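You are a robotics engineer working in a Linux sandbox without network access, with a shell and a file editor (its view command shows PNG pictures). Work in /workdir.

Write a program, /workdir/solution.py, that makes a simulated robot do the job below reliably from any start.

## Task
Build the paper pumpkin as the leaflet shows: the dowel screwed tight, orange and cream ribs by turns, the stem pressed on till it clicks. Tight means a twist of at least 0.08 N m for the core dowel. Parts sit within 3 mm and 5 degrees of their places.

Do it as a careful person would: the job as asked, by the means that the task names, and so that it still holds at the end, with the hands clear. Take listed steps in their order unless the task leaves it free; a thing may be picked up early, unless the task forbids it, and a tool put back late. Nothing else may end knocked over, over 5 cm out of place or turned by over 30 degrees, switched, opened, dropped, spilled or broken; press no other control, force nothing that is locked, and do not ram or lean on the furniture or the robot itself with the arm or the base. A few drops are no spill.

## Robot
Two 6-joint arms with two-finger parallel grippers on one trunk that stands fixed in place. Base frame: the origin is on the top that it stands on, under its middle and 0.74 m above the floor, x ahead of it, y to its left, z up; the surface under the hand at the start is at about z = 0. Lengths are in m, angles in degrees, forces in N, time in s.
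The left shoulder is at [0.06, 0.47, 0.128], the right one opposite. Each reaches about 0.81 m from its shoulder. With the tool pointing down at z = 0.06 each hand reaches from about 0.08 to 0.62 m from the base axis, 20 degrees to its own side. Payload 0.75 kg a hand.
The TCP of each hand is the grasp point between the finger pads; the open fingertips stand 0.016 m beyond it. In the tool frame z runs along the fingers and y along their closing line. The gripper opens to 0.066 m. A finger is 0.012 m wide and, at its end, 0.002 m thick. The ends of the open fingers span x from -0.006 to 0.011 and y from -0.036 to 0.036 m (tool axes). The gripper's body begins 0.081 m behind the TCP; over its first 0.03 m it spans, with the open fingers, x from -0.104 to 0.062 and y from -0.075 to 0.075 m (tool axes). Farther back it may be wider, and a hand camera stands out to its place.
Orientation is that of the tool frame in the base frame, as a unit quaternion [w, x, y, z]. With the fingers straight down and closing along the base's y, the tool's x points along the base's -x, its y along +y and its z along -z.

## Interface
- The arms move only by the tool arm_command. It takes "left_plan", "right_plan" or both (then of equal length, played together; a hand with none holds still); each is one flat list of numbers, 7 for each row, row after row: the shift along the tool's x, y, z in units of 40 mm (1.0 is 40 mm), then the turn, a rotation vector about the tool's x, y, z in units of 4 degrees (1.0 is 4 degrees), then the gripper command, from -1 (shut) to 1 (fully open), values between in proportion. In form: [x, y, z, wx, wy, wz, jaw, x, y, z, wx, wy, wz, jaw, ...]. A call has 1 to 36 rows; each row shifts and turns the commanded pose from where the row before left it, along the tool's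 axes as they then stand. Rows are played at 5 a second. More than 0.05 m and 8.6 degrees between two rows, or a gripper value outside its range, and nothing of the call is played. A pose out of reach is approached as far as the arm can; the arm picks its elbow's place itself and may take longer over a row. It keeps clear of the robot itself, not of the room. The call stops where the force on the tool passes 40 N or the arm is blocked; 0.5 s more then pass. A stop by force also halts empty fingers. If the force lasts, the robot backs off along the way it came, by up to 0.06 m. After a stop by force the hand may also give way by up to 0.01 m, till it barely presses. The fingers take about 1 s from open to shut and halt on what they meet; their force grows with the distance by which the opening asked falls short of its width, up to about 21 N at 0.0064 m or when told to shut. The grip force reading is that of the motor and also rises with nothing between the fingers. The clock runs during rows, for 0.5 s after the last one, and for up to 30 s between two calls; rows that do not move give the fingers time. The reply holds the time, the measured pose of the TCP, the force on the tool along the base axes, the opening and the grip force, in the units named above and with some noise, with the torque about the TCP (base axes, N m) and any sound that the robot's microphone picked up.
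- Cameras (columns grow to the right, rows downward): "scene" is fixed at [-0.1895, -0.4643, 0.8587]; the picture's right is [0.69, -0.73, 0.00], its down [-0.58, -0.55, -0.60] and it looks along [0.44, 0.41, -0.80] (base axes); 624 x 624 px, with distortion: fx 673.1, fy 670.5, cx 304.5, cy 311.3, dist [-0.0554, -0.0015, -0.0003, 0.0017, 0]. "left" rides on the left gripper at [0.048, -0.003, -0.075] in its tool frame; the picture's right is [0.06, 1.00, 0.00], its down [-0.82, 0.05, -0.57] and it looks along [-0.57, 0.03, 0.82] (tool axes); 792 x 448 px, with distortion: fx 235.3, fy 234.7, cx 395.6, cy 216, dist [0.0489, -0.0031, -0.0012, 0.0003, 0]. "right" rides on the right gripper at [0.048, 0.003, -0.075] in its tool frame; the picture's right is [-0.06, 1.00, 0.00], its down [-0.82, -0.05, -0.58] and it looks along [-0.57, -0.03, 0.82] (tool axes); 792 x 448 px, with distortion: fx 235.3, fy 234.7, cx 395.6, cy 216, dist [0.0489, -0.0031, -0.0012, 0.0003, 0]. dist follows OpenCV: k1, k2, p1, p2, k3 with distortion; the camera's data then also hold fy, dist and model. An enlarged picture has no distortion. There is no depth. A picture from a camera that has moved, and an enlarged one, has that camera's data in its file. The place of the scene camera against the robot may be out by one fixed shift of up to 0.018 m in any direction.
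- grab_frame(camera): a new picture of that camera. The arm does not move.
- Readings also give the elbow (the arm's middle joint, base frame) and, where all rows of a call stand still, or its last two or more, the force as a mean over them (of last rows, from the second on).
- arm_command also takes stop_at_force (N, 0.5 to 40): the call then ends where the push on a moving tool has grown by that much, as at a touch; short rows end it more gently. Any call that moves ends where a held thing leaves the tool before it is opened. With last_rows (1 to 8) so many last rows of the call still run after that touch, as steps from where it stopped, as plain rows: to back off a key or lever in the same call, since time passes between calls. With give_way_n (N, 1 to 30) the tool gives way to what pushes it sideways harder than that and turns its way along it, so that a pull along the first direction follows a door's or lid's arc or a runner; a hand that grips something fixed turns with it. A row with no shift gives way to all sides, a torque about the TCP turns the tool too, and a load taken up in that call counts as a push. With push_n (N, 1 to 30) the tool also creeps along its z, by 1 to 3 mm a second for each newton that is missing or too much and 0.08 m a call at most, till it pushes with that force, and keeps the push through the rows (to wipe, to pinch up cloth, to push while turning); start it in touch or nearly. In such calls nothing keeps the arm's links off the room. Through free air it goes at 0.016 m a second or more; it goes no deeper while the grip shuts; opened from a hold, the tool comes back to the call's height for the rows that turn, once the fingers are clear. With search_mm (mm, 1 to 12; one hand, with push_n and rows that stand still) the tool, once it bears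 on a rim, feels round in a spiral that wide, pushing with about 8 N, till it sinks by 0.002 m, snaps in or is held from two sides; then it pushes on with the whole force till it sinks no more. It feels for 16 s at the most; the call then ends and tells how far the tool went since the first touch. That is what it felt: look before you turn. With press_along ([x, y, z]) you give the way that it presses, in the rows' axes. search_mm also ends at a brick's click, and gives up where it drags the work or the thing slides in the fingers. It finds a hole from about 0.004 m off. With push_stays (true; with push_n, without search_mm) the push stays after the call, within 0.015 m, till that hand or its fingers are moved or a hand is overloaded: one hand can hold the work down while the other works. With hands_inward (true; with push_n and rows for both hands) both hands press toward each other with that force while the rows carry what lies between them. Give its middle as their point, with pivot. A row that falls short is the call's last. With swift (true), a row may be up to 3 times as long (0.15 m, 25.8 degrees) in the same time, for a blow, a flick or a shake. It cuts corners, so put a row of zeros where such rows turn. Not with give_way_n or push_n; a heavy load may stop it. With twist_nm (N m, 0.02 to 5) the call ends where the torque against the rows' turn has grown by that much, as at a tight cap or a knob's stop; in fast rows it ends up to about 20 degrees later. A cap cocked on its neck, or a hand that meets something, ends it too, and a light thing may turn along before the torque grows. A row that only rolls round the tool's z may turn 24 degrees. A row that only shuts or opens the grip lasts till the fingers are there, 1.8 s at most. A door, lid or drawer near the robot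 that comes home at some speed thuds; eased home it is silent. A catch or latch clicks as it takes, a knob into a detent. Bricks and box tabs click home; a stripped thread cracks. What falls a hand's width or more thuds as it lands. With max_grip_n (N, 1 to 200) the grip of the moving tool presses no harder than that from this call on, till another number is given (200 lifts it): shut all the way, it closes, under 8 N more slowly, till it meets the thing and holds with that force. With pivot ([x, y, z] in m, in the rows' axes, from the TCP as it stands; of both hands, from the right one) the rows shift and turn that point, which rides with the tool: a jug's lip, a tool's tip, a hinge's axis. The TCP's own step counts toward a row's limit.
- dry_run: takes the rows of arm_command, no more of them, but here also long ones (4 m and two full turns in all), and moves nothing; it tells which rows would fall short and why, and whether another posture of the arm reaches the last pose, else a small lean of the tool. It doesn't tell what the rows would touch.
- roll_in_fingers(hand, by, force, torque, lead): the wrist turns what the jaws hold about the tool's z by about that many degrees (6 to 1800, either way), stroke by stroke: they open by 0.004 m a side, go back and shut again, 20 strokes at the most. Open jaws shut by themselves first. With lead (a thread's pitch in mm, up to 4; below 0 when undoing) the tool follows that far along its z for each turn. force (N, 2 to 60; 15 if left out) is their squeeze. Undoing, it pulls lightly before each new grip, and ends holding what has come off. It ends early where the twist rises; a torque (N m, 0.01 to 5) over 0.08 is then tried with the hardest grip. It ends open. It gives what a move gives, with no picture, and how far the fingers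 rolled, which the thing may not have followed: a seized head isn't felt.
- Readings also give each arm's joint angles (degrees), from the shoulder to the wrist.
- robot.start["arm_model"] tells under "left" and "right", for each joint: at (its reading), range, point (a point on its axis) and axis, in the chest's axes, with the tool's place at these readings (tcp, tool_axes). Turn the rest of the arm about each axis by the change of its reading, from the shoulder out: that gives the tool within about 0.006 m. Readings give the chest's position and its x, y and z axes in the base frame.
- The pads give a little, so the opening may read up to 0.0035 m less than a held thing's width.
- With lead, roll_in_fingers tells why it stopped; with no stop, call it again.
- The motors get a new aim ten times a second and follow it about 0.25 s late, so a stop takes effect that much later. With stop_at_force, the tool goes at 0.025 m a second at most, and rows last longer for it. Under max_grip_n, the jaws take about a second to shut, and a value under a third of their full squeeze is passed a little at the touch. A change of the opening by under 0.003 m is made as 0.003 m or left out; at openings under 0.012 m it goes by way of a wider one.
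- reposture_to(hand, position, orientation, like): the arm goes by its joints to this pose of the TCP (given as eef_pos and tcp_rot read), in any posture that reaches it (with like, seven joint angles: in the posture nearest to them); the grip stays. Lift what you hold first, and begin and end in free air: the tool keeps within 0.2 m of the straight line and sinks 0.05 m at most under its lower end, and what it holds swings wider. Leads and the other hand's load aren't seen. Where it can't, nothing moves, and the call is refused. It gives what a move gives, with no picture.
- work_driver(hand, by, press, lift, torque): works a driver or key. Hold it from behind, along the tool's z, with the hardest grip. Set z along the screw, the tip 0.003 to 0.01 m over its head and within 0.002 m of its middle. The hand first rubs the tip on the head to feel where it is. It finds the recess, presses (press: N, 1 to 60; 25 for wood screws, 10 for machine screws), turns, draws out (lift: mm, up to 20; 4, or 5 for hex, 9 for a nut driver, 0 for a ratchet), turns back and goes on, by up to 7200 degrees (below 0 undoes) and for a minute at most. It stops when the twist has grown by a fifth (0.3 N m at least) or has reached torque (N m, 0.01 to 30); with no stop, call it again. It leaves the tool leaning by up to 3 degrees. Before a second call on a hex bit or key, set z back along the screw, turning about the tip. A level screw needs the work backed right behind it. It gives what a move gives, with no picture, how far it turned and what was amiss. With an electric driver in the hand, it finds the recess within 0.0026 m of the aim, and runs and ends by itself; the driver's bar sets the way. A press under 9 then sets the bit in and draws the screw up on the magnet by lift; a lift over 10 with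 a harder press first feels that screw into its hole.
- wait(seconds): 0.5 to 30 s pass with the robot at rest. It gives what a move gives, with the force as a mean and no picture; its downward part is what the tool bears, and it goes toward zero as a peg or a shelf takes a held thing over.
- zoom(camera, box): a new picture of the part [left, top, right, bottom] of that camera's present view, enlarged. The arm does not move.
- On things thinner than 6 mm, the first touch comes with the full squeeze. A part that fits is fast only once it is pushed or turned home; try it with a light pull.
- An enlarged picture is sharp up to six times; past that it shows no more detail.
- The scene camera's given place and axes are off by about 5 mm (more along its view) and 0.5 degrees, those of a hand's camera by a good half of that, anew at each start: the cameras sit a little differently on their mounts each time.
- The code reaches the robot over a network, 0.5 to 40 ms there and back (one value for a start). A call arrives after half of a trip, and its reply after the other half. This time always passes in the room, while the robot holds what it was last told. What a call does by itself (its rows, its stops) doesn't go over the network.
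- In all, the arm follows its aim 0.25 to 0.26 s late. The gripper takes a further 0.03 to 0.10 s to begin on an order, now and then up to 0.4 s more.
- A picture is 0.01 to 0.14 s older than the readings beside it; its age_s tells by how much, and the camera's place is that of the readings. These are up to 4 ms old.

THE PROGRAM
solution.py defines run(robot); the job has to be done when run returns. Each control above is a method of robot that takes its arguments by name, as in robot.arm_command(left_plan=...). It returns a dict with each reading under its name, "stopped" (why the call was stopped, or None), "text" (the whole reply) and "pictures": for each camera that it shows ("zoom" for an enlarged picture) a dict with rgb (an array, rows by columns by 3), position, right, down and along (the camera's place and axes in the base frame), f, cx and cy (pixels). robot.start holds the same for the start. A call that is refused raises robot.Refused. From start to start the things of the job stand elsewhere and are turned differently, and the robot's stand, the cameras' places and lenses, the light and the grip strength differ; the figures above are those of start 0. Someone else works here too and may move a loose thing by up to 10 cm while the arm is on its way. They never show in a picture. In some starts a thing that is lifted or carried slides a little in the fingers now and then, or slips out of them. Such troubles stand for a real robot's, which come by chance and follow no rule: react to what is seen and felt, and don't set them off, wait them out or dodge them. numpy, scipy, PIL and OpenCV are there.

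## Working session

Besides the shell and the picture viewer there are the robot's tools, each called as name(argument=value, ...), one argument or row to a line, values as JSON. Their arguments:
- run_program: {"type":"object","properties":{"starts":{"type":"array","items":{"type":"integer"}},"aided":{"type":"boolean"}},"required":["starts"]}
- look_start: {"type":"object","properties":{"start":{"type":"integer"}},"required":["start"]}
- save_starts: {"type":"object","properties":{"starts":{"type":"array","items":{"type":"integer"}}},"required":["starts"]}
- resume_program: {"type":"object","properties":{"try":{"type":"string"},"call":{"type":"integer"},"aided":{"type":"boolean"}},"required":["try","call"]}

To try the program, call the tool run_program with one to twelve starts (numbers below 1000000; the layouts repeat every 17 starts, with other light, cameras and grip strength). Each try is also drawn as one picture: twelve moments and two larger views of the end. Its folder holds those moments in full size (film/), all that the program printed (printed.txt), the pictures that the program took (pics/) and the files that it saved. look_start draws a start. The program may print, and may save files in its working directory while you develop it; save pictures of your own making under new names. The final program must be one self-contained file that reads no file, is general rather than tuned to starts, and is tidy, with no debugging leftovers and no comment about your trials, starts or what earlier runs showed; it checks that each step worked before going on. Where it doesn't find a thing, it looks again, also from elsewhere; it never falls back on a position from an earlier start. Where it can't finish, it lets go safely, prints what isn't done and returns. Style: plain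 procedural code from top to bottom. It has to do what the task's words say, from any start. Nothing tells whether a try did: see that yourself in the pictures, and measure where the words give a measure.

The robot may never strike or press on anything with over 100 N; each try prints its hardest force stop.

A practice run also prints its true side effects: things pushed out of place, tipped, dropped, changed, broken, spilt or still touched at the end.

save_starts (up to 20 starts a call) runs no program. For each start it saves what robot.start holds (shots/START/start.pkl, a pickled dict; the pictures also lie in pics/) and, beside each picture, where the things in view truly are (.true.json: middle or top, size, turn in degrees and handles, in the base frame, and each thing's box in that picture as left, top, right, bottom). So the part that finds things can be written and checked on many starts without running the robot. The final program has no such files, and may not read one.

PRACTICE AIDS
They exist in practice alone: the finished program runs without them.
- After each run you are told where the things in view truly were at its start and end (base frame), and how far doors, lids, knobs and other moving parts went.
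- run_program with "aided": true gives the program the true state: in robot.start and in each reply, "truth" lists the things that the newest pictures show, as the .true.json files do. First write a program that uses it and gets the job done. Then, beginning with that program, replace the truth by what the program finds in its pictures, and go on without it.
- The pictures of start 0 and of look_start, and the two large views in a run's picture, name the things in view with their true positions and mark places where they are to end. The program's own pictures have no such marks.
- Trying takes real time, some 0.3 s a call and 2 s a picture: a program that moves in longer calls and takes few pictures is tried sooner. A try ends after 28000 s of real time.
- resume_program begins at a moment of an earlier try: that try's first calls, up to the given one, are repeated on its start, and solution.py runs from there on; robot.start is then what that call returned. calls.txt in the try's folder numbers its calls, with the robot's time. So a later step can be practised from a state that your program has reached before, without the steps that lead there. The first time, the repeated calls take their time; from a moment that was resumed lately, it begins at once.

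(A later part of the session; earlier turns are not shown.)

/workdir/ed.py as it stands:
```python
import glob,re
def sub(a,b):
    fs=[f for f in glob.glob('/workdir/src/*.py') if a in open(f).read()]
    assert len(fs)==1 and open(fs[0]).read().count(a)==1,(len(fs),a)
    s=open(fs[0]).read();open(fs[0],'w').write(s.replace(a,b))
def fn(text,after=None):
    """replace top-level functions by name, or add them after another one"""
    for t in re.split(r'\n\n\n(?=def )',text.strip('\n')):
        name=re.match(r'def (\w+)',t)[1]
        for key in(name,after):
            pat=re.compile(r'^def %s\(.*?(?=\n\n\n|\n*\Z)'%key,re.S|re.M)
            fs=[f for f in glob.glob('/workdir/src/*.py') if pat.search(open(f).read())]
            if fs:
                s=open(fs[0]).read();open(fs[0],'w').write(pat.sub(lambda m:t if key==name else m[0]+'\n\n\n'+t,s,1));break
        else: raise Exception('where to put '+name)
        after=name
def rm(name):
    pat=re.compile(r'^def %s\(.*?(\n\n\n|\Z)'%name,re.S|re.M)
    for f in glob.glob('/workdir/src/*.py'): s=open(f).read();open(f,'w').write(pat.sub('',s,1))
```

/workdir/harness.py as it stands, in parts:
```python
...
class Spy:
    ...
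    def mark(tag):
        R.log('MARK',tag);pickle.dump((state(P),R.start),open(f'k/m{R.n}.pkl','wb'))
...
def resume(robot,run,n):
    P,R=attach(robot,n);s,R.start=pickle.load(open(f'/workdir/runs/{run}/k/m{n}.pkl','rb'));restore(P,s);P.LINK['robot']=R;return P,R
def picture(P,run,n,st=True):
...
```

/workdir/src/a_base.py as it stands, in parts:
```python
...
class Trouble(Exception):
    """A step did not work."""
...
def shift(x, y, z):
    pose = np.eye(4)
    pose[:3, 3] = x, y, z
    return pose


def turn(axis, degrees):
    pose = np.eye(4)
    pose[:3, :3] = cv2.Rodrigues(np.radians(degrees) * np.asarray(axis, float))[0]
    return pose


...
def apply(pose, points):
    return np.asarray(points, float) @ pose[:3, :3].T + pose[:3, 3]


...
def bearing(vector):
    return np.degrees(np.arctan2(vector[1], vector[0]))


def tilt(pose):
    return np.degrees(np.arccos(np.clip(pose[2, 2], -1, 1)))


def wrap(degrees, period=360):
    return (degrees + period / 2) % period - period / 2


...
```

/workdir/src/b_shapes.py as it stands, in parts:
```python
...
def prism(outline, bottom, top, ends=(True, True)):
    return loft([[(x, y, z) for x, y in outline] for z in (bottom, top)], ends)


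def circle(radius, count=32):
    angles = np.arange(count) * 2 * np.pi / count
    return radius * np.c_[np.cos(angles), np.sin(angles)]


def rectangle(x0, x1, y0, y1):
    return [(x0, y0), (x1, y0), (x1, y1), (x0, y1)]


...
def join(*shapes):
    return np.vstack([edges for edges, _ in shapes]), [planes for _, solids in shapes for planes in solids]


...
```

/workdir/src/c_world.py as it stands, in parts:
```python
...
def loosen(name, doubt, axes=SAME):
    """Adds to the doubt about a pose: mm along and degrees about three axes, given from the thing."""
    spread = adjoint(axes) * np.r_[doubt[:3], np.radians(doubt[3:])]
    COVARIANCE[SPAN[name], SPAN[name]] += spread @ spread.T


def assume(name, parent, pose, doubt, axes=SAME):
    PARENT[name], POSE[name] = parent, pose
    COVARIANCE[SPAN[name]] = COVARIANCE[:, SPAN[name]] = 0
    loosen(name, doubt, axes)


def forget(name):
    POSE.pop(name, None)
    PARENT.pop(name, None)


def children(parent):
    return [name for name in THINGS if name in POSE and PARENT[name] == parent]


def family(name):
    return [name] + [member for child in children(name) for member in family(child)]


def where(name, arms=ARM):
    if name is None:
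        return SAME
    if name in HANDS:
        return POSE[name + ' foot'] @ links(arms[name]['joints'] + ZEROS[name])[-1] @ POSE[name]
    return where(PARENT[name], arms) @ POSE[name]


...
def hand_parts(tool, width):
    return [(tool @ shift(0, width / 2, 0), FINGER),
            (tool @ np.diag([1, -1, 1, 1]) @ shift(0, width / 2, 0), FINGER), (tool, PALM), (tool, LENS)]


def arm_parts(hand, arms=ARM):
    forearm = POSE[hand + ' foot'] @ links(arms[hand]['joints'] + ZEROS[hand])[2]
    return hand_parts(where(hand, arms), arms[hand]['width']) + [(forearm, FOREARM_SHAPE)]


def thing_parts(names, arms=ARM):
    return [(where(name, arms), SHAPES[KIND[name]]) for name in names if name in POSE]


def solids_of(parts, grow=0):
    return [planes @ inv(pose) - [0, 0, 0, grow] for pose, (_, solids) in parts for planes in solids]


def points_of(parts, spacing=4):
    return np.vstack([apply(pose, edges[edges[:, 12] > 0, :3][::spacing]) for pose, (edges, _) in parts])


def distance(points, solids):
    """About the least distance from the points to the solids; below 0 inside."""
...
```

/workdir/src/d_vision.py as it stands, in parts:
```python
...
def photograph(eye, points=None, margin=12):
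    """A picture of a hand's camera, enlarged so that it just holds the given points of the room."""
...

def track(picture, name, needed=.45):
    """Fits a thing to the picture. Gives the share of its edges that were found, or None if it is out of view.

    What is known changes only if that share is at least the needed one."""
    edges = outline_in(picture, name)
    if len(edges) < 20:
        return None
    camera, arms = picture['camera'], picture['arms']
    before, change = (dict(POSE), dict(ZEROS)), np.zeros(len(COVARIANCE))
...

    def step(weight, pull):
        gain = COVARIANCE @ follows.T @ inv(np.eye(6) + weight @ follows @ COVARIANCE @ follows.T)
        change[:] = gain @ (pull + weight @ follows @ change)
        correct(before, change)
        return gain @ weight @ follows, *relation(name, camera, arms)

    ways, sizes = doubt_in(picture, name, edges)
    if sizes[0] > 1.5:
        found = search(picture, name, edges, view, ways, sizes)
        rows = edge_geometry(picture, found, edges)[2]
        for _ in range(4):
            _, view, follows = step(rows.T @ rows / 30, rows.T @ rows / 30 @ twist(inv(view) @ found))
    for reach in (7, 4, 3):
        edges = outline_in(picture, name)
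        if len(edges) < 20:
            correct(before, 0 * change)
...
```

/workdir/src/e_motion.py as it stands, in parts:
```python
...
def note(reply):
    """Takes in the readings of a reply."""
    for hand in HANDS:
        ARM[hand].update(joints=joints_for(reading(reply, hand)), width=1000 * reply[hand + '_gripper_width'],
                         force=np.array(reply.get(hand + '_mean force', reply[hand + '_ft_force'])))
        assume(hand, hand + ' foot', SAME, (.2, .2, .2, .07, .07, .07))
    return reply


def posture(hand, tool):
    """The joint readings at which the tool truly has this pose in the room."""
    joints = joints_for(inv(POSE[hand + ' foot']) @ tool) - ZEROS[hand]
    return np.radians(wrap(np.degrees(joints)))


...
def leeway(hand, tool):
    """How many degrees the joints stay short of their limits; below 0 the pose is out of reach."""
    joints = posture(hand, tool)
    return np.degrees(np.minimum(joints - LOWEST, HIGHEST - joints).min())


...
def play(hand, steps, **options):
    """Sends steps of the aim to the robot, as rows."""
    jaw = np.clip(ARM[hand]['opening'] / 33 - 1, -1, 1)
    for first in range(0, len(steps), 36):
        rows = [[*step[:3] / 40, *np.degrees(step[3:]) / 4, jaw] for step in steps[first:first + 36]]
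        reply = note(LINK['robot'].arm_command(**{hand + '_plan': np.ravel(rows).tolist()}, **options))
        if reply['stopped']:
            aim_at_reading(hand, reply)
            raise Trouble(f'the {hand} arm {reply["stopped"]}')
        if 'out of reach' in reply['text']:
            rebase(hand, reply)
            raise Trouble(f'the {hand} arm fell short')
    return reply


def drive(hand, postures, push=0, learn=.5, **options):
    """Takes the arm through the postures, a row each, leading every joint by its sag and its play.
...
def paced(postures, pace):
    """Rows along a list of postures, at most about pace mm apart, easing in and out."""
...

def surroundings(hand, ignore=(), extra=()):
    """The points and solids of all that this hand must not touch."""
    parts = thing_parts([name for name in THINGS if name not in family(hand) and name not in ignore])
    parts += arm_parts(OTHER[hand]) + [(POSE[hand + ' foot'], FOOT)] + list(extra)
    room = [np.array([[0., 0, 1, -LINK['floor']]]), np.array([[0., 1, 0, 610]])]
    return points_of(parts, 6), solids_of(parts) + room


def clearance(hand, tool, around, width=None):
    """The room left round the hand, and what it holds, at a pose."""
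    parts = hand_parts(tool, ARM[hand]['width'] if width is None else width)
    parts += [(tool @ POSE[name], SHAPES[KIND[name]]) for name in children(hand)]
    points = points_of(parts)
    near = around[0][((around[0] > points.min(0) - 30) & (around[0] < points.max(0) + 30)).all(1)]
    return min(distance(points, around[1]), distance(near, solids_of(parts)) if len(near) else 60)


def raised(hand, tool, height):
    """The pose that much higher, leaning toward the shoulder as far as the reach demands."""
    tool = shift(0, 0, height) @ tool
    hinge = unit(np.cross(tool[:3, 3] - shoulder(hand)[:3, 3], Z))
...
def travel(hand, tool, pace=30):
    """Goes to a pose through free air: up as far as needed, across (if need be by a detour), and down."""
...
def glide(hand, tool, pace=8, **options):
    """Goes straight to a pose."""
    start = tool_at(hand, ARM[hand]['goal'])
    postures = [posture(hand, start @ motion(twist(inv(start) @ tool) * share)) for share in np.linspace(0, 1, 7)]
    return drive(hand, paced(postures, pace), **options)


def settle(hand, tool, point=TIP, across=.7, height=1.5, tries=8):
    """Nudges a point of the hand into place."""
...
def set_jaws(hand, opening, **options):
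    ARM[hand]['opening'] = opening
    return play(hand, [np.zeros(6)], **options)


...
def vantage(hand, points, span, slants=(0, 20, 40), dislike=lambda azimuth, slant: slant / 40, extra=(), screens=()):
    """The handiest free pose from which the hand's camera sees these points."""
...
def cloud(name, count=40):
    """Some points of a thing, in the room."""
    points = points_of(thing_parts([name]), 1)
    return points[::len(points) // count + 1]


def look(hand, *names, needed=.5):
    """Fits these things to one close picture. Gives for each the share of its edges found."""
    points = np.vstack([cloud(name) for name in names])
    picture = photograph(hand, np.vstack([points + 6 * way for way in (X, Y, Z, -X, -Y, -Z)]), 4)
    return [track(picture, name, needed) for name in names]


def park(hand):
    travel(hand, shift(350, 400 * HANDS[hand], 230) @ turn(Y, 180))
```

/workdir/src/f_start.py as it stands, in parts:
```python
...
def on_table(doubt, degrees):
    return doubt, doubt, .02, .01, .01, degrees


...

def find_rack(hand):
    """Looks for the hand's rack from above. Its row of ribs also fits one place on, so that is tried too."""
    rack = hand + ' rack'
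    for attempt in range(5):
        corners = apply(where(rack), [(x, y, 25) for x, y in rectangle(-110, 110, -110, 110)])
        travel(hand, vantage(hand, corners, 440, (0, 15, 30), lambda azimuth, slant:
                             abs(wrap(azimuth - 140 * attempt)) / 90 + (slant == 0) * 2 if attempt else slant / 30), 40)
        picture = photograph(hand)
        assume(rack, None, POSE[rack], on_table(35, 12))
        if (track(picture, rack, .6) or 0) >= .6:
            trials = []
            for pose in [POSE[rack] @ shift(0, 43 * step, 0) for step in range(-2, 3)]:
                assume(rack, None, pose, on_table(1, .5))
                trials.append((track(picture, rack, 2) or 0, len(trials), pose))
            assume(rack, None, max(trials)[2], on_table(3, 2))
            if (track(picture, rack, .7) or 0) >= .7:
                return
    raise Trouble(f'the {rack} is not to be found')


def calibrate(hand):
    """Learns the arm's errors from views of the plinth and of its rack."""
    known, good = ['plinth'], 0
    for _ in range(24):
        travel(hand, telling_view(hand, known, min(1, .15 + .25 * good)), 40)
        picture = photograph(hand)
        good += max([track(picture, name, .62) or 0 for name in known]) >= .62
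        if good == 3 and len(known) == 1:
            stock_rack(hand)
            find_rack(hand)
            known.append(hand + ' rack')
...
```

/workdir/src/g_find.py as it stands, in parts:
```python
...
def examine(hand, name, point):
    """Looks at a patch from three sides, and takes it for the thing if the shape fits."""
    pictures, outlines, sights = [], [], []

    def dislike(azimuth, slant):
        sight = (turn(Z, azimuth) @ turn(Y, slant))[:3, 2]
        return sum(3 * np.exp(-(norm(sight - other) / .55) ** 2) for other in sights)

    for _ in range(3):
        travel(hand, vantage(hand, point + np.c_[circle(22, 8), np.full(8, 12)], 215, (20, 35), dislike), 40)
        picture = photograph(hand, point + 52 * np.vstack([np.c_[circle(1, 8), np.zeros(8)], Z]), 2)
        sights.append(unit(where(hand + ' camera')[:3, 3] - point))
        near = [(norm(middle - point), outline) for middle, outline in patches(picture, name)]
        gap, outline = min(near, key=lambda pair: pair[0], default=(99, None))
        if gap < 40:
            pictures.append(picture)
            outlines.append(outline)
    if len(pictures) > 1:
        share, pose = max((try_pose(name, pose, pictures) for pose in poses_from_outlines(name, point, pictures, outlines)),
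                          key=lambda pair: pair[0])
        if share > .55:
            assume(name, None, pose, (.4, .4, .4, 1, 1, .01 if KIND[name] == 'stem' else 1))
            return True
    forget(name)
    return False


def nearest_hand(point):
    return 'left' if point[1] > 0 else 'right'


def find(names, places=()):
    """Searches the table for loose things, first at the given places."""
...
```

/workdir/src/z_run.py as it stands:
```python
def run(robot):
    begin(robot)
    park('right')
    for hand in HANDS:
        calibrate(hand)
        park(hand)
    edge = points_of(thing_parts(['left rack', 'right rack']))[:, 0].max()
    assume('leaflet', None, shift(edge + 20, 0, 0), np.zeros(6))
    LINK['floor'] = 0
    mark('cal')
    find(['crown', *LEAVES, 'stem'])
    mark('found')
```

```bash
cd /workdir; python3 - <<'E'
from ed import *
sub("def track(picture, name, needed=.45):","def track(picture, name, needed=.45, roam=True):")
sub("    if sizes[0] > 1.5:","    if roam and sizes[0] > 1.5:")
fn('''def find_rack(hand):
    """Looks for the hand's rack from above. Its row of ribs also fits one place on, so that is tried too."""
    rack = hand + ' rack'
    for attempt in range(5):
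        corners = apply(where(rack), [(x, y, 25) for x, y in rectangle(-110, 110, -110, 110)])
        travel(hand, vantage(hand, corners, 440, (0, 15, 30), lambda azimuth, slant:
                             abs(wrap(azimuth - 140 * attempt)) / 90 + (slant == 0) * 2 if attempt else slant / 30), 40)
        picture = photograph(hand)
        assume(rack, None, POSE[rack], on_table(35, 12))
        if (track(picture, rack, .6) or 0) >= .6:
            trials = []
            for pose in [POSE[rack] @ shift(0, 43 * step, 0) for step in range(-2, 3)]:
                assume(rack, None, pose, on_table(60, 12))
                trials.append((track(picture, rack, 2, False) or 0, len(trials), pose))
            POSE[rack] = max(trials)[2]
            if (track(picture, rack, .7, False) or 0) >= .7:
                return
    raise Trouble(f'the {rack} is not to be found')


def try_pose(name, pose, pictures):
    """The share of a thing's edges that the pictures show near this pose, and the pose that they give."""
    poses, zeros, covariance = dict(POSE), dict(ZEROS), COVARIANCE.copy()
    assume(name, None, pose, (1.5, 1.5, 1.5, 4, 4, {'crown': 10, 'plinth': 10, 'stem': .01}.get(KIND[name], 3)))
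    result = np.mean([track(picture, name, 0) or 0 for picture in pictures]), POSE[name]
    POSE.update(poses)
    ZEROS.update(zeros)
    COVARIANCE[:] = covariance
    return result
''')
sub("if share > .55:","if share > .68:")
open('src/h_handle.py','w').write('''# ---------------------------------------------------------------- taking and setting down

WIDTH = {'plinth': 5.8, 'rib': 3, 'dowel': 18, 'crown': 48, 'leaf': 20, 'stem': 19}
SLIP = (3, .4, 4, 1.5, 6, 1.5)


def pinch(point, yaw, lean=0):
    """The tool pose with the fingertips' middle at a point, from above, its camera and its lean toward yaw."""
    return shift(*point) @ turn(Z, yaw) @ turn(Y, lean) @ turn(X, 180) @ shift(*-TIP)


def grasps_of(name):
    """The ways to hold a thing: how much each is disliked, and the tool's pose from the thing."""
    kind = KIND[name]
    if kind == 'rib':
        return [(abs(lean) / 8 + (yaw == 0) / 2, pinch([42, 0, 78], yaw, lean)) for yaw in (0, 180) for lean in (0, -9, 9)]
    if kind == 'dowel':
        return [(0, pinch([0, 0, 78], yaw) @ shift(2.5, 0, 0)) for yaw in range(0, 360, 30)]
    if kind == 'plinth':
        return [(abs(lean) / 10, pinch([0, 0, PLINTH_TOP + 3.5 + abs(lean) / 15], yaw, lean))
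                for yaw in range(0, 360, 20) for lean in (0, -12, 12, -24, 24)]
    if kind == 'stem':
        up = bearing(where(name)[2, :2])
        if tilt(where(name)) < 30:
            return [(abs(lean) / 15, pinch([0, 0, 25], yaw, lean) @ shift(0, 0, 7))
                    for yaw in range(0, 360, 30) for lean in (0, -15, 15, -30, 30)]
        return [(abs(lean) / 15, pinch([0, 0, 24], up + yaw + skew, lean * way) @ shift(0, 0, 4.5))
                for yaw, way in ((0, 1), (180, -1)) for lean in range(35, 146, 10) for skew in (0, -12, 12)]
    yaws = range(0, 360, 36) if kind == 'crown' else (0, 180, -12, 12, 168, 192)
    return [(abs(lean) / 12 + (kind == 'leaf' and yaw % 180 != 0), pinch([0, 0, 2 + abs(lean) / 16], yaw, lean))
            for yaw in yaws for lean in range(-40, 41, 10)]


def strain(hand, tool, rise):
    """A dislike of poses near the joints' limits; infinite out of reach."""
    spare = min(leeway(hand, tool), leeway(hand, shift(0, 0, rise) @ tool))
    return np.inf if spare < 0 else 3 * np.exp(-spare / 6) + abs(posture(hand, tool)[3])


def choose(name, hands, grasps, goals, rise):
    """The handiest hand, grasp and goal (a pose in the room) for a thing, or None."""
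    plans, held = [], PARENT[name] in HANDS
    for hand in hands:
        for number, (dislike, grasp) in enumerate(grasps):
            tool = where(name) @ grasp
            dislike += 0 if held else strain(hand, tool, 25)
            for goal in goals if dislike < np.inf else ():
                cost = dislike + strain(hand, goal @ grasp, rise)
                cost += .1 * abs(posture(hand, tool) - posture(hand, goal @ grasp))[5]
                plans += [(cost, len(plans), hand, number, goal)] * int(cost < np.inf)
    around = {hand: surroundings(hand, [name, OTHER[hand]]) for hand in hands}
    barred = set()
    for _, _, hand, number, goal in sorted(plans):
        grasp = grasps[number][1]
        if (hand, number) in barred:
            continue
        if not held and bare_clearance(where(name) @ grasp, around[hand], WIDTH[KIND[name]] + 14) < -.6:
            barred.add((hand, number))
        elif bare_clearance(goal @ grasp, around[hand], WIDTH[KIND[name]] + 8) > (-2 if held else 0):
            return hand, grasp, goal


def attach(name, parent, doubt, axes=SAME):
    assume(name, parent, inv(where(parent)) @ where(name), doubt, axes)


def fingers_from(name):
    """The axes of the fingertips that hold a thing, from the thing."""
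    return inv(POSE[name]) @ shift(*TIP)


def holding(hand, name):
    return abs(ARM[hand]['width'] + 1 - WIDTH[KIND[name]]) < 1.2 + WIDTH[KIND[name]] / 8


def make_way(hand, point):
    """Sends the other hand off if it is near where this one is to work."""
    if distance(point + np.outer([0, 100, 200, 300], Z), solids_of(arm_parts(OTHER[hand]), 100)) < 60:
        park(OTHER[hand])


def take(hand, name, grasp):
    """Comes down over a thing, looking on the way, and grips it. False if it is not where it was."""
    make_way(hand, where(name)[:3, 3])
    base = PARENT[name] if KIND[name] in ('rib', 'dowel') else None
    corners = apply(inv(grasp) @ inv(where(name)), cloud(name))
    height = TIP[2] - corners[abs(corners[:, 0]) < 25, 2].min() + 8

    def backed(gap):
        return where(name) @ grasp @ shift(0, 0, -gap)

    def there():
        if base:
            loosen(base, on_table(.7, .3))
        loosen(name, (.3, .3, .1, .5, .1, .2))
        return (look(hand, name)[0] or 0) >= .5

    ARM[hand]['opening'] = min(66, WIDTH[KIND[name]] + 16)
    travel(hand, raised(hand, backed(height), 25))
    if not there():
        return False
    glide(hand, backed(height))
    settle(hand, backed(height), across=1.5, height=3, tries=3)
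    if not there():
        return False
    glide(hand, backed(4))
    settle(hand, backed(2.5), across=.8, height=2, tries=4)
    glide(hand, backed(0), learn=0)
    set_jaws(hand, 0)
    attach(name, hand, np.zeros(6))
    loosen(name, (.7, 1, .7, 1.5, 1.5, 2), fingers_from(name))
    return True


def lift(hand, height):
    """Goes straight up, till the readings show that the hand is there."""
    start = where(hand)
    for extra in (0, 5, 10):
        glide(hand, raised(hand, start, height + extra), 6, learn=0)
        if where(hand)[2, 3] > start[2, 3] + height - 6:
            return
    raise Trouble(f'the {hand} hand does not come up')


def let_go(hand, name, parent, doubt):
    """Opens the fingers and draws them back."""
    set_jaws(hand, min(66, WIDTH[KIND[name]] + 10))
    corners = apply(inv(where(hand)), cloud(name))
    attach(name, parent, doubt)
    gap = TIP[2] - corners[abs(corners[:, 0]) < 25, 2].min() + 25
    glide(hand, raised(hand, where(hand) @ shift(0, 0, -gap), 0), learn=0)


''')
open('src/i_job.py','w').write('''# ---------------------------------------------------------------- building

STEPS = ['dowel', *RIBS['left'], *RIBS['right'], 'crown', *LEAVES, 'stem']
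PIN_TOP = PLINTH_TOP + DOWEL


def places_for(name):
    """The poses on the plinth that suit a part, and how deep it goes into or over what holds it."""
    def yaw(part):
        return bearing(POSE[part][:, 0])

    if name == 'dowel':
        return [shift(0, 0, PLINTH_TOP + 3) @ turn(Z, angle) for angle in range(0, 360, 15)], STUD - 3
    if KIND[name] == 'rib':
        taken = [yaw(part) for part in children('plinth') if KIND[part] == 'rib' and part != name]
        angles = range(36 * (name in RIBS['right']), 360, 72)
        return [shift(0, 0, PLINTH_TOP) @ turn(Z, angle) for angle in angles
                if all(abs(wrap(angle - other)) > 18 for other in taken)], TAB
    level = PLINTH_TOP + SHOULDER + RING * ['crown', *LEAVES, 'stem'].index(name)
    if name == LEAVES[1]:
        angles = [yaw(LEAVES[0]) - wrap(yaw(LEAVES[0]) - 37, 72) - 126]
    else:
        angles = {'crown': range(0, 360, 36), 'leaf': range(37, 360, 72), 'stem': range(0, 360, 15)}[KIND[name]]
    return [shift(0, 0, level) @ turn(Z, angle) for angle in angles], PIN_TOP - level


def work_spot():
    """The place for the plinth that both hands reach best, clear of the racks."""
    boards = points_of(thing_parts(['left rack', 'right rack']))[:, :2]
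    ribs = points_of(thing_parts([name for name in STEPS[:11] if PARENT.get(name) != 'plinth'] + ['pole']))[:, :2]

    def cost(spot):
        crowding = max(0, 78 - norm(boards - spot, axis=1).min()) + max(0, 112 - norm(ribs - spot, axis=1).min())
        return max(norm(POSE[hand + ' foot'][:2, 3] - spot) for hand in HANDS) + 5 * crowding

    return np.array(min([(x, y) for x in range(215, 260, 5) for y in range(-50, 41, 5)], key=cost))


def spare_places(name):
    """Upright poses for a part on free spots of the table, away from where the pumpkin is built."""
    others = points_of(thing_parts(set(THINGS) - {name}))[:, :2]
    solids, middle = solids_of(thing_parts(set(THINGS) - {name})), work_spot()
    spots = [np.array([x, y]) for x in range(70, 200, 25) for y in range(-250, 251, 25)]
    rooms = [(min(norm(others - spot, axis=1).min(), norm(spot - middle) - 100), *spot) for spot in spots
             if distance(np.r_[spot, 5][None], solids) > 0]
    best = [max(room for room in rooms if room[2] * side > 0) for side in (1, -1)]
    return [shift(x, y, 0) @ turn(Z, yaw) for _, x, y in best for yaw in range(0, 360, 20)]


def set_down(hand, name, goal):
    """Sets what the hand holds on the table."""
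    make_way(hand, goal[:3, 3])
    tool = goal @ inv(POSE[name])
    travel(hand, raised(hand, tool, 20), 20)
    glide(hand, tool, 5, learn=0, push=2)
    let_go(hand, name, None, (3, 3, 1, 2, 2, 3))


def move_plinth():
    """Brings the plinth to where both hands reach it."""
    for _ in range(5):
        spot = work_spot()
        for name in ('crown', *LEAVES, 'stem'):
            if PARENT[name] is None and norm(cloud(name)[:, :2] - spot, axis=1).min() < 125:
                move_aside(name)
        if norm(where('plinth')[:2, 3] - spot) < 12:
            return
        goals = [shift(*spot, 0) @ turn(Z, bearing(where('plinth')[:, 0]) + angle) for angle in (0, -20, 20)]
        plan = choose('plinth', HANDS, grasps_of('plinth'), goals[:1], 20) or choose('plinth', HANDS, grasps_of('plinth'), goals, 20)
        if not plan:
            raise Trouble('the plinth is out of reach')
        hand, grasp, goal = plan
        if take(hand, 'plinth', grasp):
            lift(hand, 15)
            set_down(hand, 'plinth', goal)
            assume('plinth', None, goal, on_table(4, 3))
            if (look(hand, 'plinth')[0] or 0) >= .5:
                continue
        find_plinth()
    raise Trouble('the plinth does not stay in place')


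def find_plinth():
    before = where('plinth')
    hand = nearest_hand(before[:3, 3])
    ARM[hand]['opening'] = 66
    travel(hand, vantage(hand, cloud('plinth'), 330))
    assume('plinth', None, before, on_table(50, 5))
    track(photograph(hand), 'plinth', .6)


def pick_up(name, goals, rise):
    """Takes a part so that it can go to one of the goals, or at least be set down to be taken anew."""
    for _ in range(4):
        if name not in POSE:
            find([name], [LINK['last seen']])
        LINK['last seen'] = where(name)[:2, 3]
        plan = choose(name, HANDS, grasps_of(name), goals, rise) or choose(name, HANDS, grasps_of(name), spare_places(name), 20)
        if not plan:
            raise Trouble(f'the {name} is out of reach')
        hand, grasp, _ = plan
        log('plan', name, hand, tw(grasp), np.degrees(posture(hand, where(name) @ grasp)).round())
        if take(hand, name, grasp):
            log('taken', name, ARM[hand]['width'], tw(POSE[name] @ grasp))
            if holding(hand, name):
                lift(hand, 28)
                return hand
            let_go(hand, name, None, np.zeros(6))
        forget(name)
    raise Trouble(f'the {name} cannot be taken')


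def move_aside(name):
    hand = pick_up(name, spare_places(name), 20)
    plan = choose(name, [hand], [(0, inv(POSE[name]))], spare_places(name), 20)
    set_down(hand, name, plan[2])
    find([name], [where(name)[:2, 3]])


def watch(hand, name, place):
    """Brings the idle hand to where it sees a part go into its place from the side."""
    plinth, shape = where('plinth'), SHAPES[KIND[name]]
    pose = plinth @ shift(0, 0, 18) @ place
    side = HANDS[hand]
    keep_out = [(plinth, prism(circle(165, 12), 0, 600)),
                (shift(*plinth[:3, 3]), box(-300, 400, *sorted((50 * side, -400 * side)), 0, 600))]
    points = points_of([(pose, shape)], 1)

    def dislike(azimuth, slant):
        edge_on = np.cos(np.radians(azimuth - bearing(pose[:, 0]))) ** 4 if KIND[name] == 'rib' else 0
        return 2 * edge_on + (70 - slant) / 30

    screens = hand_parts(pose @ inv(POSE[name]), WIDTH[KIND[name]])
    tool = vantage(hand, points[::len(points) // 30 + 1], 340, (45, 55, 65), dislike, keep_out, screens)
    if abs(posture(hand, tool) - ARM[hand]['joints']).max() > .25:
        ARM[hand]['opening'] = 66
        travel(hand, tool, 40)


def inspect(hand, name):
    """Sees with both hands' cameras where the plinth and a part are."""
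    loosen('plinth', on_table(.7, .4))
    shares = [look(eye, 'plinth', name) for eye in (OTHER[hand], hand)]
    return [max(share or 0 for share in column) for column in zip(*shares)]


def put_in(hand, name, place, depth):
    """Lowers the part that the hand holds into its place."""
    lead = [37.5, 0, -TAB] if KIND[name] == 'rib' else [0, 0, 0]

    def above(height):
        return where('plinth') @ shift(0, 0, height) @ place @ inv(POSE[name])

    def offset():
        return apply(inv(where('plinth') @ place) @ where(name), lead) - lead

    watch(OTHER[hand], name, place)
    travel(hand, raised(hand, above(depth + 12), 14))
    for _ in range(5):
        if not holding(hand, name):
            raise Trouble(f'the {name} has slipped out')
        before = POSE[name]
        loosen(name, SLIP, fingers_from(name))
        inspect(hand, name)
        log('slip', tw(POSE[name] @ inv(before)))
        glide(hand, above(depth + 10))
        loosen(name, np.divide(SLIP, 3), fingers_from(name))
        inspect(hand, name)
        settle(hand, above(depth + 5), apply(POSE[name], lead), .8, 2.5, 6)
        log('hover', offset())
        glide(hand, above(max(depth - 8, 0)), 4, learn=0)
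        log('in', offset(), ARM[hand]['force'])
        if offset()[2] < depth - 3:
            glide(hand, above(0), 5, learn=0, push=3)
            log('seat', offset(), ARM[hand]['force'])
            loosen(name, np.divide(SLIP, 2), fingers_from(name))
            inspect(hand, name)
            log('seen', offset(), tw(inv(where('plinth') @ place) @ where(name)))
            return
        glide(hand, above(depth + 14), learn=0)
    raise Trouble(f'the {name} does not go in')


def screw_down(hand):
    """Turns the dowel clockwise, stroke by stroke, till it is tight."""
    def grasp_at(roll):
        tools = [shift(*where('plinth')[:3, 3]) @ pinch([0, 0, PLINTH_TOP + 79], yaw) @ shift(2.7, 0, 0) for yaw in range(0, 360, 3)]
        return min(tools, key=lambda tool: abs(np.degrees(posture(hand, tool)[5]) - roll))

    def roll(degrees, step, **options):
        start = ARM[hand]['goal']
        drive(hand, [start + np.radians([0, 0, 0, 0, 0, angle]) for angle in np.linspace(0, degrees, int(abs(degrees) / step) + 2)[1:]],
              learn=0, **options)

    for stroke in range(7):
        set_jaws(hand, 34)
        assume('dowel', 'plinth', shift(0, 0, PLINTH_TOP + 1.5), (.2, .2, 2, .4, .4, 0))
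        loosen('plinth', on_table(2, 8))
        inspect(hand, 'dowel')
        log('stroke', stroke, tw(POSE['dowel']), fmt(where('plinth')))
        tool = grasp_at(-160)
        drive(hand, paced([ARM[hand]['goal'], posture(hand, tool)], 30))
        settle(hand, tool, across=1, height=3, tries=4)
        set_jaws(hand, 0)
        drive(hand, [ARM[hand]['goal']], 7, 0)
        try:
            roll(290, 8, push=7, twist_nm=.09)
        except Trouble as trouble:
            log('stop at', np.degrees(ARM[hand]['joints'][5]))
            roll(25, 3, push=7)
            log('torque', ARM[hand]['torque'])
            if stroke > 1:
                break
    mark('screwed')


def press_home(hand):
    for push in (6, 10, 14, 18, 24):
        reply = drive(hand, [ARM[hand]['goal']] * 2, push, 0)
        log('press', push, ARM[hand]['force'], fmt(inv(where('plinth')) @ where('stem')))
        if 'click' in reply['text']:
            break


def mount(name):
    places, depth = places_for(name)
    hand = pick_up(name, [where('plinth') @ place for place in places], depth + 12)
    mark('held ' + name)
    plan = choose(name, [hand], [(0, inv(POSE[name]))], [where('plinth') @ place for place in places], depth + 8)
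    place = inv(where('plinth')) @ plan[2]
    put_in(hand, name, place, depth)
    mark('in ' + name)
    if name == 'dowel':
        screw_down(hand)
    if name == 'stem':
        press_home(hand)
    let_go(hand, name, 'plinth', (1, 1, 2, 2, 2, 2))
    inspect(hand, name)
    log('RESULT', name, tw(inv(place) @ POSE[name]))
    mark('done ' + name)


''')
sub("force=np.array(reply.get(hand + '_mean force', reply[hand + '_ft_force'])))","force=np.array(reply.get(hand + '_mean force', reply[hand + '_ft_force'])),\n                         torque=np.array(reply[hand + '_ft_torque']))")
fn('''def surroundings(hand, ignore=(), extra=()):
    """The points and solids of all that this hand must not touch."""
    parts = thing_parts([name for name in THINGS if name not in family(hand) and name not in ignore])
    parts += arm_parts(OTHER[hand]) * (OTHER[hand] not in ignore) + [(POSE[hand + ' foot'], FOOT)] + list(extra)
    room = [np.array([[0., 0, 1, -LINK['floor']]]), np.array([[0., 1, 0, 610]])]
    return points_of(parts, 6), solids_of(parts) + room


def bare_clearance(tool, around, width, load=()):
    """The room left round a hand at a pose."""
    parts = hand_parts(tool, width) + [(tool @ POSE[name], SHAPES[KIND[name]]) for name in load]
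    points = points_of(parts)
    near = around[0][((around[0] > points.min(0) - 30) & (around[0] < points.max(0) + 30)).all(1)]
    return min(distance(points, around[1]), distance(near, solids_of(parts)) if len(near) else 60)


def clearance(hand, tool, around):
    """The room left round the hand, and what it holds, at a pose."""
    return bare_clearance(tool, around, max(ARM[hand]['width'], ARM[hand]['opening']), children(hand))
''')
open('src/z_run.py','a').write('''    move_plinth()
    mark('plinth')
    for name in STEPS:
        mount(name)
''')
E
cat > lg.py <<'E'
# lg.py run [from] [to] : compact log
import sys,re,glob
for d in sorted(glob.glob('/workdir/runs/'+sys.argv[1])):
    print('==',d.split('/')[-1]);a=int(sys.argv[2]) if len(sys.argv)>2 else 0;b=int(sys.argv[3]) if len(sys.argv)>3 else 1e9
    L=open(d+'/log.txt').read().split('\n');n=0;tr=[]
    if a<0: a+=max(int(m[1]) for l in L if (m:=re.match(r'(\d+) t\d',l)))
    for l in L:
        m=re.match(r'(\d+) t\d+ ',l)
        if m:n=int(m[1])
        if not a<=n<=b or not l.strip() or l.strip()[0] in'~^':continue
        m=re.match(r'\d+ t\d+ track (\d+) (\w)\w+ (.*?) (none|[\d.]+) \d+ \[',l)
        if m: tr.append(f"{m[1]+m[2]+':' if not tr or m[1]!=last else ''}{m[3][:2]}{m[4][2:] if m[4][0]=='0' else m[4][0]}");last=m[1];continue
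        if tr:print('   ',' '.join(tr));tr=[]
        l=re.sub(r'( / )?(hardest press[^/]*|stops so far: \d+|; the commanded pose is now the measured one)','',l)
        if l.endswith('arm_command ') or ' zeros ' in l:continue
        l=re.sub(r'(\d\.\d)\d+',r'\1',l);l=re.sub(r' +',' ',l).replace('[ ','[').replace(' ]',']').replace('. ',' ').replace('.]',']')
        print(l[:230])
    if tr:print('   ',' '.join(tr))
E
```

```text
(no output)
```

run_program(
  starts=[2,9],
)

```text
start 2: the program ran to its end; ended at 183 s after 91 calls; force stops 0; side effects: none; picture: runs/035_start2/film.png
truly, at the start (base frame, m): pumpkin plinth middle [0.3, -0.072, 0.016], turned -87.0 degrees; orange pumpkin rib middle [0.237, 0.158, 0.062], turned -90.0 degrees; cream pumpkin rib middle [0.237, -0.248, 0.062], turned -90.0 degrees; orange pumpkin rib middle [0.28, 0.158, 0.062], turned -90.0 degrees; cream pumpkin rib middle [0.28, -0.248, 0.062], turned -90.0 degrees; orange pumpkin rib middle [0.323, 0.158, 0.062], turned -90.0 degrees; cream pumpkin rib middle [0.323, -0.248, 0.062], turned -90.0 degrees; orange pumpkin rib middle [0.366, 0.158, 0.062], turned -90.0 degrees; cream pumpkin rib middle [0.366, -0.248, 0.062], turned -90.0 degrees; orange pumpkin rib middle [0.409, 0.158, 0.062], turned -90.0 degrees; cream pumpkin rib middle [0.409, -0.248, 0.062], turned -90.0 degrees; pumpkin crown middle [0.421, 0.056, 0.004], turned 72.0 degrees; pumpkin leaf middle [0.239, -0.374, 0.022], turned 23.0 degrees; pumpkin leaf middle [0.323, -0.353, 0.022], turned -90.0 degrees; core dowel middle [0.368, 0.27, 0.07], turned 90.0 degrees; pumpkin stem middle [0.413, -0.429, 0.017], turned 143.0 degrees
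truly, at the end (base frame, m): pumpkin plinth middle [0.254, -0.026, 0.016], turned -89.0 degrees; orange pumpkin rib middle [0.237, 0.158, 0.062], turned -90.0 degrees; cream pumpkin rib middle [0.237, -0.248, 0.062], turned -90.0 degrees; orange pumpkin rib middle [0.28, 0.158, 0.062], turned -90.0 degrees; cream pumpkin rib middle [0.28, -0.248, 0.062], turned -90.0 degrees; orange pumpkin rib middle [0.323, 0.158, 0.062], turned -90.0 degrees; cream pumpkin rib middle [0.323, -0.248, 0.062], turned -90.0 degrees; orange pumpkin rib middle [0.366, 0.158, 0.062], turned -90.0 degrees; cream pumpkin rib middle [0.366, -0.248, 0.062], turned -90.0 degrees; orange pumpkin rib middle [0.409, 0.158, 0.062], turned -90.0 degrees; cream pumpkin rib middle [0.409, -0.248, 0.062], turned -90.0 degrees; pumpkin crown middle [0.421, 0.056, 0.004], turned 72.0 degrees; pumpkin leaf middle [0.239, -0.374, 0.022], turned 23.0 degrees; pumpkin leaf middle [0.323, -0.353, 0.022], turned -90.0 degrees; core dowel middle [0.368, 0.27, 0.07], turned 90.0 degrees; pumpkin stem middle [0.413, -0.429, 0.017], turned 143.0 degrees

start 9: the program ran to its end; ended at 657 s after 452 calls; force stops 0; side effects: rib cream0 is still touched; picture: runs/035_start9/film.png
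truly, at the start (base frame, m): pumpkin plinth middle [0.343, -0.044, 0.016], turned -88.0 degrees; orange pumpkin rib middle [0.287, 0.158, 0.062], turned -90.0 degrees; cream pumpkin rib middle [0.26, -0.259, 0.062], turned -84.0 degrees; orange pumpkin rib middle [0.33, 0.158, 0.062], turned -90.0 degrees; cream pumpkin rib middle [0.302, -0.255, 0.062], turned -84.0 degrees; orange pumpkin rib middle [0.373, 0.158, 0.062], turned -90.0 degrees; cream pumpkin rib middle [0.345, -0.25, 0.062], turned -84.0 degrees; orange pumpkin rib middle [0.416, 0.158, 0.062], turned -90.0 degrees; cream pumpkin rib middle [0.388, -0.245, 0.062], turned -84.0 degrees; orange pumpkin rib middle [0.459, 0.158, 0.062], turned -90.0 degrees; cream pumpkin rib middle [0.431, -0.241, 0.062], turned -84.0 degrees; pumpkin crown middle [0.449, 0.065, 0.004], turned 97.0 degrees; pumpkin leaf middle [0.244, -0.448, 0.011], turned -132.0 degrees; pumpkin leaf middle [0.356, -0.354, 0.022], turned -84.0 degrees; core dowel middle [0.418, 0.27, 0.07], turned 90.0 degrees; pumpkin stem middle [0.49, -0.407, 0.01], turned -114.0 degrees
truly, at the end (base frame, m): pumpkin plinth middle [0.204, 0.018, 0.016], turned -101.0 degrees; orange pumpkin rib middle [0.194, -0.033, 0.064], turned -101.0 degrees; cream pumpkin rib middle [0.228, -0.027, 0.094], turned -65.0 degrees; orange pumpkin rib middle [0.153, 0.009, 0.064], turned -173.0 degrees; cream pumpkin rib middle [0.302, -0.255, 0.062], turned -84.0 degrees; orange pumpkin rib middle [0.252, -0.005, 0.064], turned -29.0 degrees; cream pumpkin rib middle [0.345, -0.251, 0.062], turned -84.0 degrees; orange pumpkin rib middle [0.245, 0.052, 0.064], turned 43.0 degrees; cream pumpkin rib middle [0.387, -0.246, 0.062], turned -84.0 degrees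; orange pumpkin rib middle [0.085, 0.057, 0.002], turned 5.0 degrees; cream pumpkin rib middle [0.43, -0.241, 0.062], turned -84.0 degrees; pumpkin crown middle [0.449, 0.065, 0.004], turned 97.0 degrees; pumpkin leaf middle [0.244, -0.449, 0.011], turned -133.0 degrees; pumpkin leaf middle [0.357, -0.355, 0.022], turned -84.0 degrees; core dowel middle [0.204, 0.018, 0.086], turned 33.0 degrees; pumpkin stem middle [0.49, -0.407, 0.01], turned -114.0 degrees
```

```bash
cd /workdir; python3 lg.py 035_start2 78 | head -30; python3 lg.py 035_start9 85 | grep -v MARK | head -150
```

```text
== 035_start2
    80r:pl84 84r:pl88
91 t183 TEXT arm_command stopped in row 10 (right hand): the held thing left the tool
91 t183 Traceback (most recent call last):
 File "solution.py", line 5, in run
 try: P.run(R)
 File "prog.py", line 1413, in run
 move_plinth()
 File "prog.py", line 1233, in move_plinth
 set_down(hand, 'plinth', goal)
 File "prog.py", line 1212, in set_down
 travel(hand, raised(hand, tool, 20), 20)
 File "prog.py", line 726, in travel
 drive(hand, paced([ARM[hand]['goal']] + best[1], pace) + best[1][-1:], learn=.7)
 File "prog.py", line 646, in drive
 reply = play(hand, steps, **options)
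 File "prog.py", line 621, in play
 raise Trouble(f'the {hand} arm {reply["stopped"]}')
P.Trouble: the right arm stopped in row 10 (right hand): the held thing left the tool
91 t183 plinth right [216.5 2.4 25.4 | yaw -15.2 tilt 0.1]
91 t183 left rack None [316.0 213.8 0.0 | yaw -89.6 tilt 0.0]
91 t183 right rack None [319.8 -297.2 -0.0 | yaw -89.6 tilt 0.0]
91 t183 dowel left rack [360.6 274.1 4.0 | yaw -89.6 tilt 0.0]
91 t183 crown None [414.8 60.1 1.0 | yaw -107.4 tilt 0.1]
91 t183 leaf 1 None [319.3 -323.1 19.1 | yaw -89.6 tilt 0.2]
91 t183 leaf 2 None [210.0 -382.8 19.0 | yaw 23.4 tilt 0.3]
91 t183 stem None [409.8 -425.8 -0.4 | yaw 32.2 tilt 0.7]
== 035_start9
    83r:cr96 85r:cr97 87r:cr99
    89r:pl89 93r:pl90 105r:pl91
105 t198 plan dowel left [1.1 1.9 94 90 -155.8 -0] [-28 14 97 -4 69 1]
    107l:do91 110l:do92
114 t210 taken dowel 16.7 [0.3 -0.4 -1.0 0.1 -0.3 0.0]
    118r:pl95 do95 119l:pl80 do82
119 t222 slip [-0.2 0.4 2.2 -0.1 -1.7 -1.4]
    121r:pl96 do93 122l:pl80 do82
124 t227 hover [0.4 0.3 14.9]
125 t229 in [-0.3 -0.6 1.5] [0.2 -5 5]
126 t230 seat [-0.2 -0.1 0.2] [-0.8 5.2 5.6]
    127r:pl99 do89 128l:pl80 do84
128 t230 seen [-0.0 -0.0 0.2] [-0.0 -0.0 0.2 -0.0 0.1 0.5]
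    130r:pl99 do91 131l:pl80 do81
131 t231 stroke 0 [-0.0 0.0 23.1 -0.0 -0.0 -0] [214.4 1.5 0.0 | yaw -15.4 tilt 0.0]
    141r:pl97 do95 142l:pl90 do84
142 t253 stroke 1 [-0 -0.0 22.4 -0.1 0.0 -0] [213.3 3.6 0.0 | yaw -16.3 tilt 0.0]
    150r:pl97 do97 151l:pl90 do82
151 t274 stroke 2 [-0.0 -0.0 21.6 -0.0 0.0 0] [210.7 5.6 0.0 | yaw -18.8 tilt 0.0]
    163r:pl96 do89 164l:pl89 do83
164 t303 stroke 3 [0.0 -0.0 20.8 0.0 0.0 -0] [207.4 8.6 0.0 | yaw -22.3 tilt 0.0]
172 t327 TEXT arm_command stopped in row 30 (left hand): the torque grew by the amount asked
172 t327 stop at 62.8
173 t329 torque [0.0 -0.0 0.1]
    176r:pl98 do91 177l:pl85 do88
177 t333 RESULT dowel [-0.0 -0.0 -2.8 0.1 -0.1 119.7]
177 t333 plan orange rib 1 left [46.7 -0 94 0 180 0] [-52 7 103 -3 69 36]
    179l:or97 181l:or97
185 t344 taken orange rib 1 2.0 [-0.4 0.3 -1.0 -0.1 -0.1 0.1]
    189r:pl96 or80 190l:pl88 or84
190 t355 slip [-1.0 -0.4 0.3 0.1 0.3 0.8]
    192r:pl98 or85 193l:pl72 or80
199 t363 hover [-1.8 0.1 19.1]
200 t365 in [3.7 3.0 13.5] [2.8 -11.4 8.8]
    202r:pl97 or79 203l:pl75 or79
203 t367 slip [-0.0 -0.0 0.0 0.0 0.2 0.0]
    205r:pl97 or80 206l:pl77 or84
212 t374 hover [-0.8 -1.3 20.1]
213 t376 in [3.7 0.6 13.0] [3.8 -12.6 14.6]
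    215r:pl97 or81 216l:pl78 or83
216 t378 slip [-0.0 0.0 -0.0 0.0 0.1 0.1]
    218r:pl96 or82 219l:pl73 or91
222 t383 hover [0.3 0.1 16.4]
223 t384 in [-0.6 -0.3 5.2] [1.5 -7.7 4.2]
224 t386 seat [-0.2 -0.0 -0.2] [1.9 -9.1 18.7]
    225r:pl95 or86 226l:pl76 or84
226 t386 seen [-0.0 0.1 -0.0] [0.0 0.3 0.0 0.0 0.1 -0.4]
    229r:pl96 or88 230l:pl71 or95
230 t389 RESULT orange rib 1 [-0.1 -0.0 0.2 2.3 0.2 0.0]
230 t389 plan orange rib 2 left [46.7 -0 94 0 180 0] [-47 12 97 -3 71 41]
    232l:or97 234l:or98
241 t403 taken orange rib 2 2.0 [-0.0 0.3 -0.3 -0.1 -0.1 0.1]
    245r:pl95 or95 246l:pl82 or73
246 t418 slip [0.8 -0.2 -0.2 0.2 -0.9 -0.1]
    248r:pl95 or92 249l:pl77 or89
250 t421 hover [-0.7 0.1 15.7]
251 t423 in [-0.1 2.6 12.8] [1.1 -9.3 13.5]
    253r:pl93 or94 254l:pl80 or88
254 t424 slip [0.0 0.0 0.4 -0.0 0.5 -0.1]
    256r:pl93 or94 257l:pl78 or88
263 t432 hover [0.1 -0.1 19.9]
264 t434 in [0.8 0.2 0.2] [1.2 -9.8 11.6]
265 t435 seat [-0.4 3.0 -0.0] [1.8 -8.9 19.2]
    266r:pl94 or96 267l:pl81 or94
267 t435 seen [1.1 -0.2 0.0] [1.0 0.2 -0.3 -1.9 -0.6 -0.0]
    270r:pl93 or90 271l:pl87 or81
271 t438 RESULT orange rib 2 [1.2 0.2 -0.6 -0.1 -1.0 -0.2]
271 t438 plan orange rib 3 left [46.7 -0 94 0 180 0] [-43 17 89 -3 74 46]
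    273l:or96 275l:or96
280 t458 taken orange rib 3 2.0 [-0.7 0.1 -2.4 -0.2 -0.3 0.2]
    284r:pl92 or87 285l:pl85 or85
285 t468 slip [-0.0 0.0 0.5 0.2 -0.0 -0.1]
    287r:pl88 or91 288l:pl82 or89
290 t472 hover [-0.1 0.1 16.6]
291 t474 in [0.1 -0.0 7.4] [1.9 -4.5 4]
292 t475 seat [0.3 0.2 0.0] [1.1 -3.6 5.2]
    293r:pl90 or91 294l:pl88 or86
294 t475 seen [0.8 -0.3 0.1] [0.8 0.0 0.2 -0.0 0.0 -0.5]
    297r:pl91 or93 298l:pl85 or90
298 t479 RESULT orange rib 3 [0.7 0.1 0.1 0.1 0.0 -0.5]
298 t479 plan orange rib 4 left [46.7 -0 94 0 180 0] [-39 23 79 -3 77 50]
    300l:or95 305l:or96
312 t495 taken orange rib 4 2.0 [1.1 -0.7 0.3 0.1 -0.0 0.0]
    316r:pl88 or90 317l:pl91 or94
317 t506 slip [0.1 0.4 -0.3 -0.2 -0.2 0.7]
    319r:pl91 or90 320l:pl92 or92
326 t514 hover [0.3 0.2 18.5]
327 t516 in [-0.0 -1.0 12.6] [5.6 -9.8 4.1]
    329r:pl93 or91 330l:pl92 or92
330 t518 slip [-0.3 -0.1 0.3 -0.1 0.6 0.1]
    332r:pl92 or92 333l:pl87 or94
338 t524 hover [-0.3 -0.1 20.2]
339 t526 in [-0.1 1.0 1.8] [1.2 -3.9 5.3]
340 t527 seat [0.4 -1.3 0.4] [3.2 -5.7 18.4]
    341r:pl92 or86 342l:pl87 or90
342 t527 seen [0.6 0.0 0.4] [0.5 -0.0 0.1 0.7 -0.4 -0.1]
    345r:pl94 or82 346l:pl90 or97
346 t531 RESULT orange rib 4 [1.0 0.0 -0.2 0.2 -1.2 0.0]
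346 t531 plan orange rib 5 left [37.3 0 94 180 0 0] [-35 29 70 -4 81 -126]
    348l:or99 350l:or99
353 t541 taken orange rib 5 2.0 [0.1 0.5 -1.6 0.0 -0.1 0.1]
    358r:pl65 or82 359l:pl53 or23
359 t556 slip [8.5 2.8 -9.2 4.7 -9.2 1.9]
    361r:pl33 or89 362l:pl22 or31
368 t564 hover [0.1 0.3 13.8]
369 t566 in [1.4 0.8 9.5] [1.3 -5.3 14.2]
370 t567 seat [0.6 1.6 4.8] [0.1 -2.2 14]
    371r:pl28 or88 372l:pl20 or38
372 t567 seen [-2.0 1.0 6.5] [-1.5 0.7 7.7 -0.3 1.9 0.6]
373 t569 TEXT arm_command heard: thud
    375r:pl39 or09 376l:pl61 or15
376 t571 RESULT orange rib 5 [1.0 3.0 1.2 0.0 1.0 0.1]
376 t571 plan cream rib 1 right [46.7 -0 94 0 180 0] [47 -5 120 -4 69 132]
    379r:cr99 382r:cr98
386 t592 taken cream rib 1 2.0 [0.8 -0.5 -0.7 0.1 -0.0 0.0]
    390l:pl64 cr74 391r:pl49 cr98
391 t603 slip [1.0 0.8 -1.6 -0.1 -0.1 0.1]
    393l:pl65 cr60 394r:pl52 cr84
400 t611 hover [1 0.3 16.8]
401 t613 in [-1.7 2.6 13.1] [4.8 9.8 17]
    403l:pl64 cr42 404r:pl52 cr90
404 t614 slip [4.9 0.0 -3.1 0.2 -6.0 0.0]
    406l:pl66 cr35 407r:pl53 cr86
413 t622 hover [1.0 -0.1 18.4]
414 t624 in [-2.7 5.4 15.9] [3 8.5 19.4]
    416l:pl66 cr53 417r:pl55 cr44
417 t625 slip [2.9 1.4 3.2 3.1 -11.1 5.1]
    419l:pl47 cr45 420r:pl31 cr37
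424 t631 hover [0.0 0.1 16.5]
425 t633 in [-1.5 1.9 13.2] [2.9 3.4 5.1]
    427l:pl26 cr64 428r:pl30 cr97
428 t634 slip [-4.9 -1.4 -0.9 -2.4 8.5 -4.9]
    430l:pl30 cr77 431r:pl41 cr88
437 t642 hover [0.6 -0.3 18.2]
438 t644 in [-1.5 3.7 13.6] [4 9.1 17.6]
    440l:pl86 cr75 441r:pl92 cr92
441 t646 slip [1.5 0.0 0.1 -0.0 -2.8 -0.0]
    443l:pl87 cr65 444r:pl80 cr91
450 t653 hover [0 -0.5 18.0]
451 t655 in [-3.4 4.6 14.5] [0.6 1.2 3]
452 t656 Traceback (most recent call last):
 File "solution.py", line 5, in run
 try: P.run(R)
 File "prog.py", line 1416, in run
 mount(name)
 File "prog.py", line 1389, in mount
 put_in(hand, name, place, depth)
 File "prog.py", line 1339, in put_in
 raise Trouble(f'the {name} does not go in')
```

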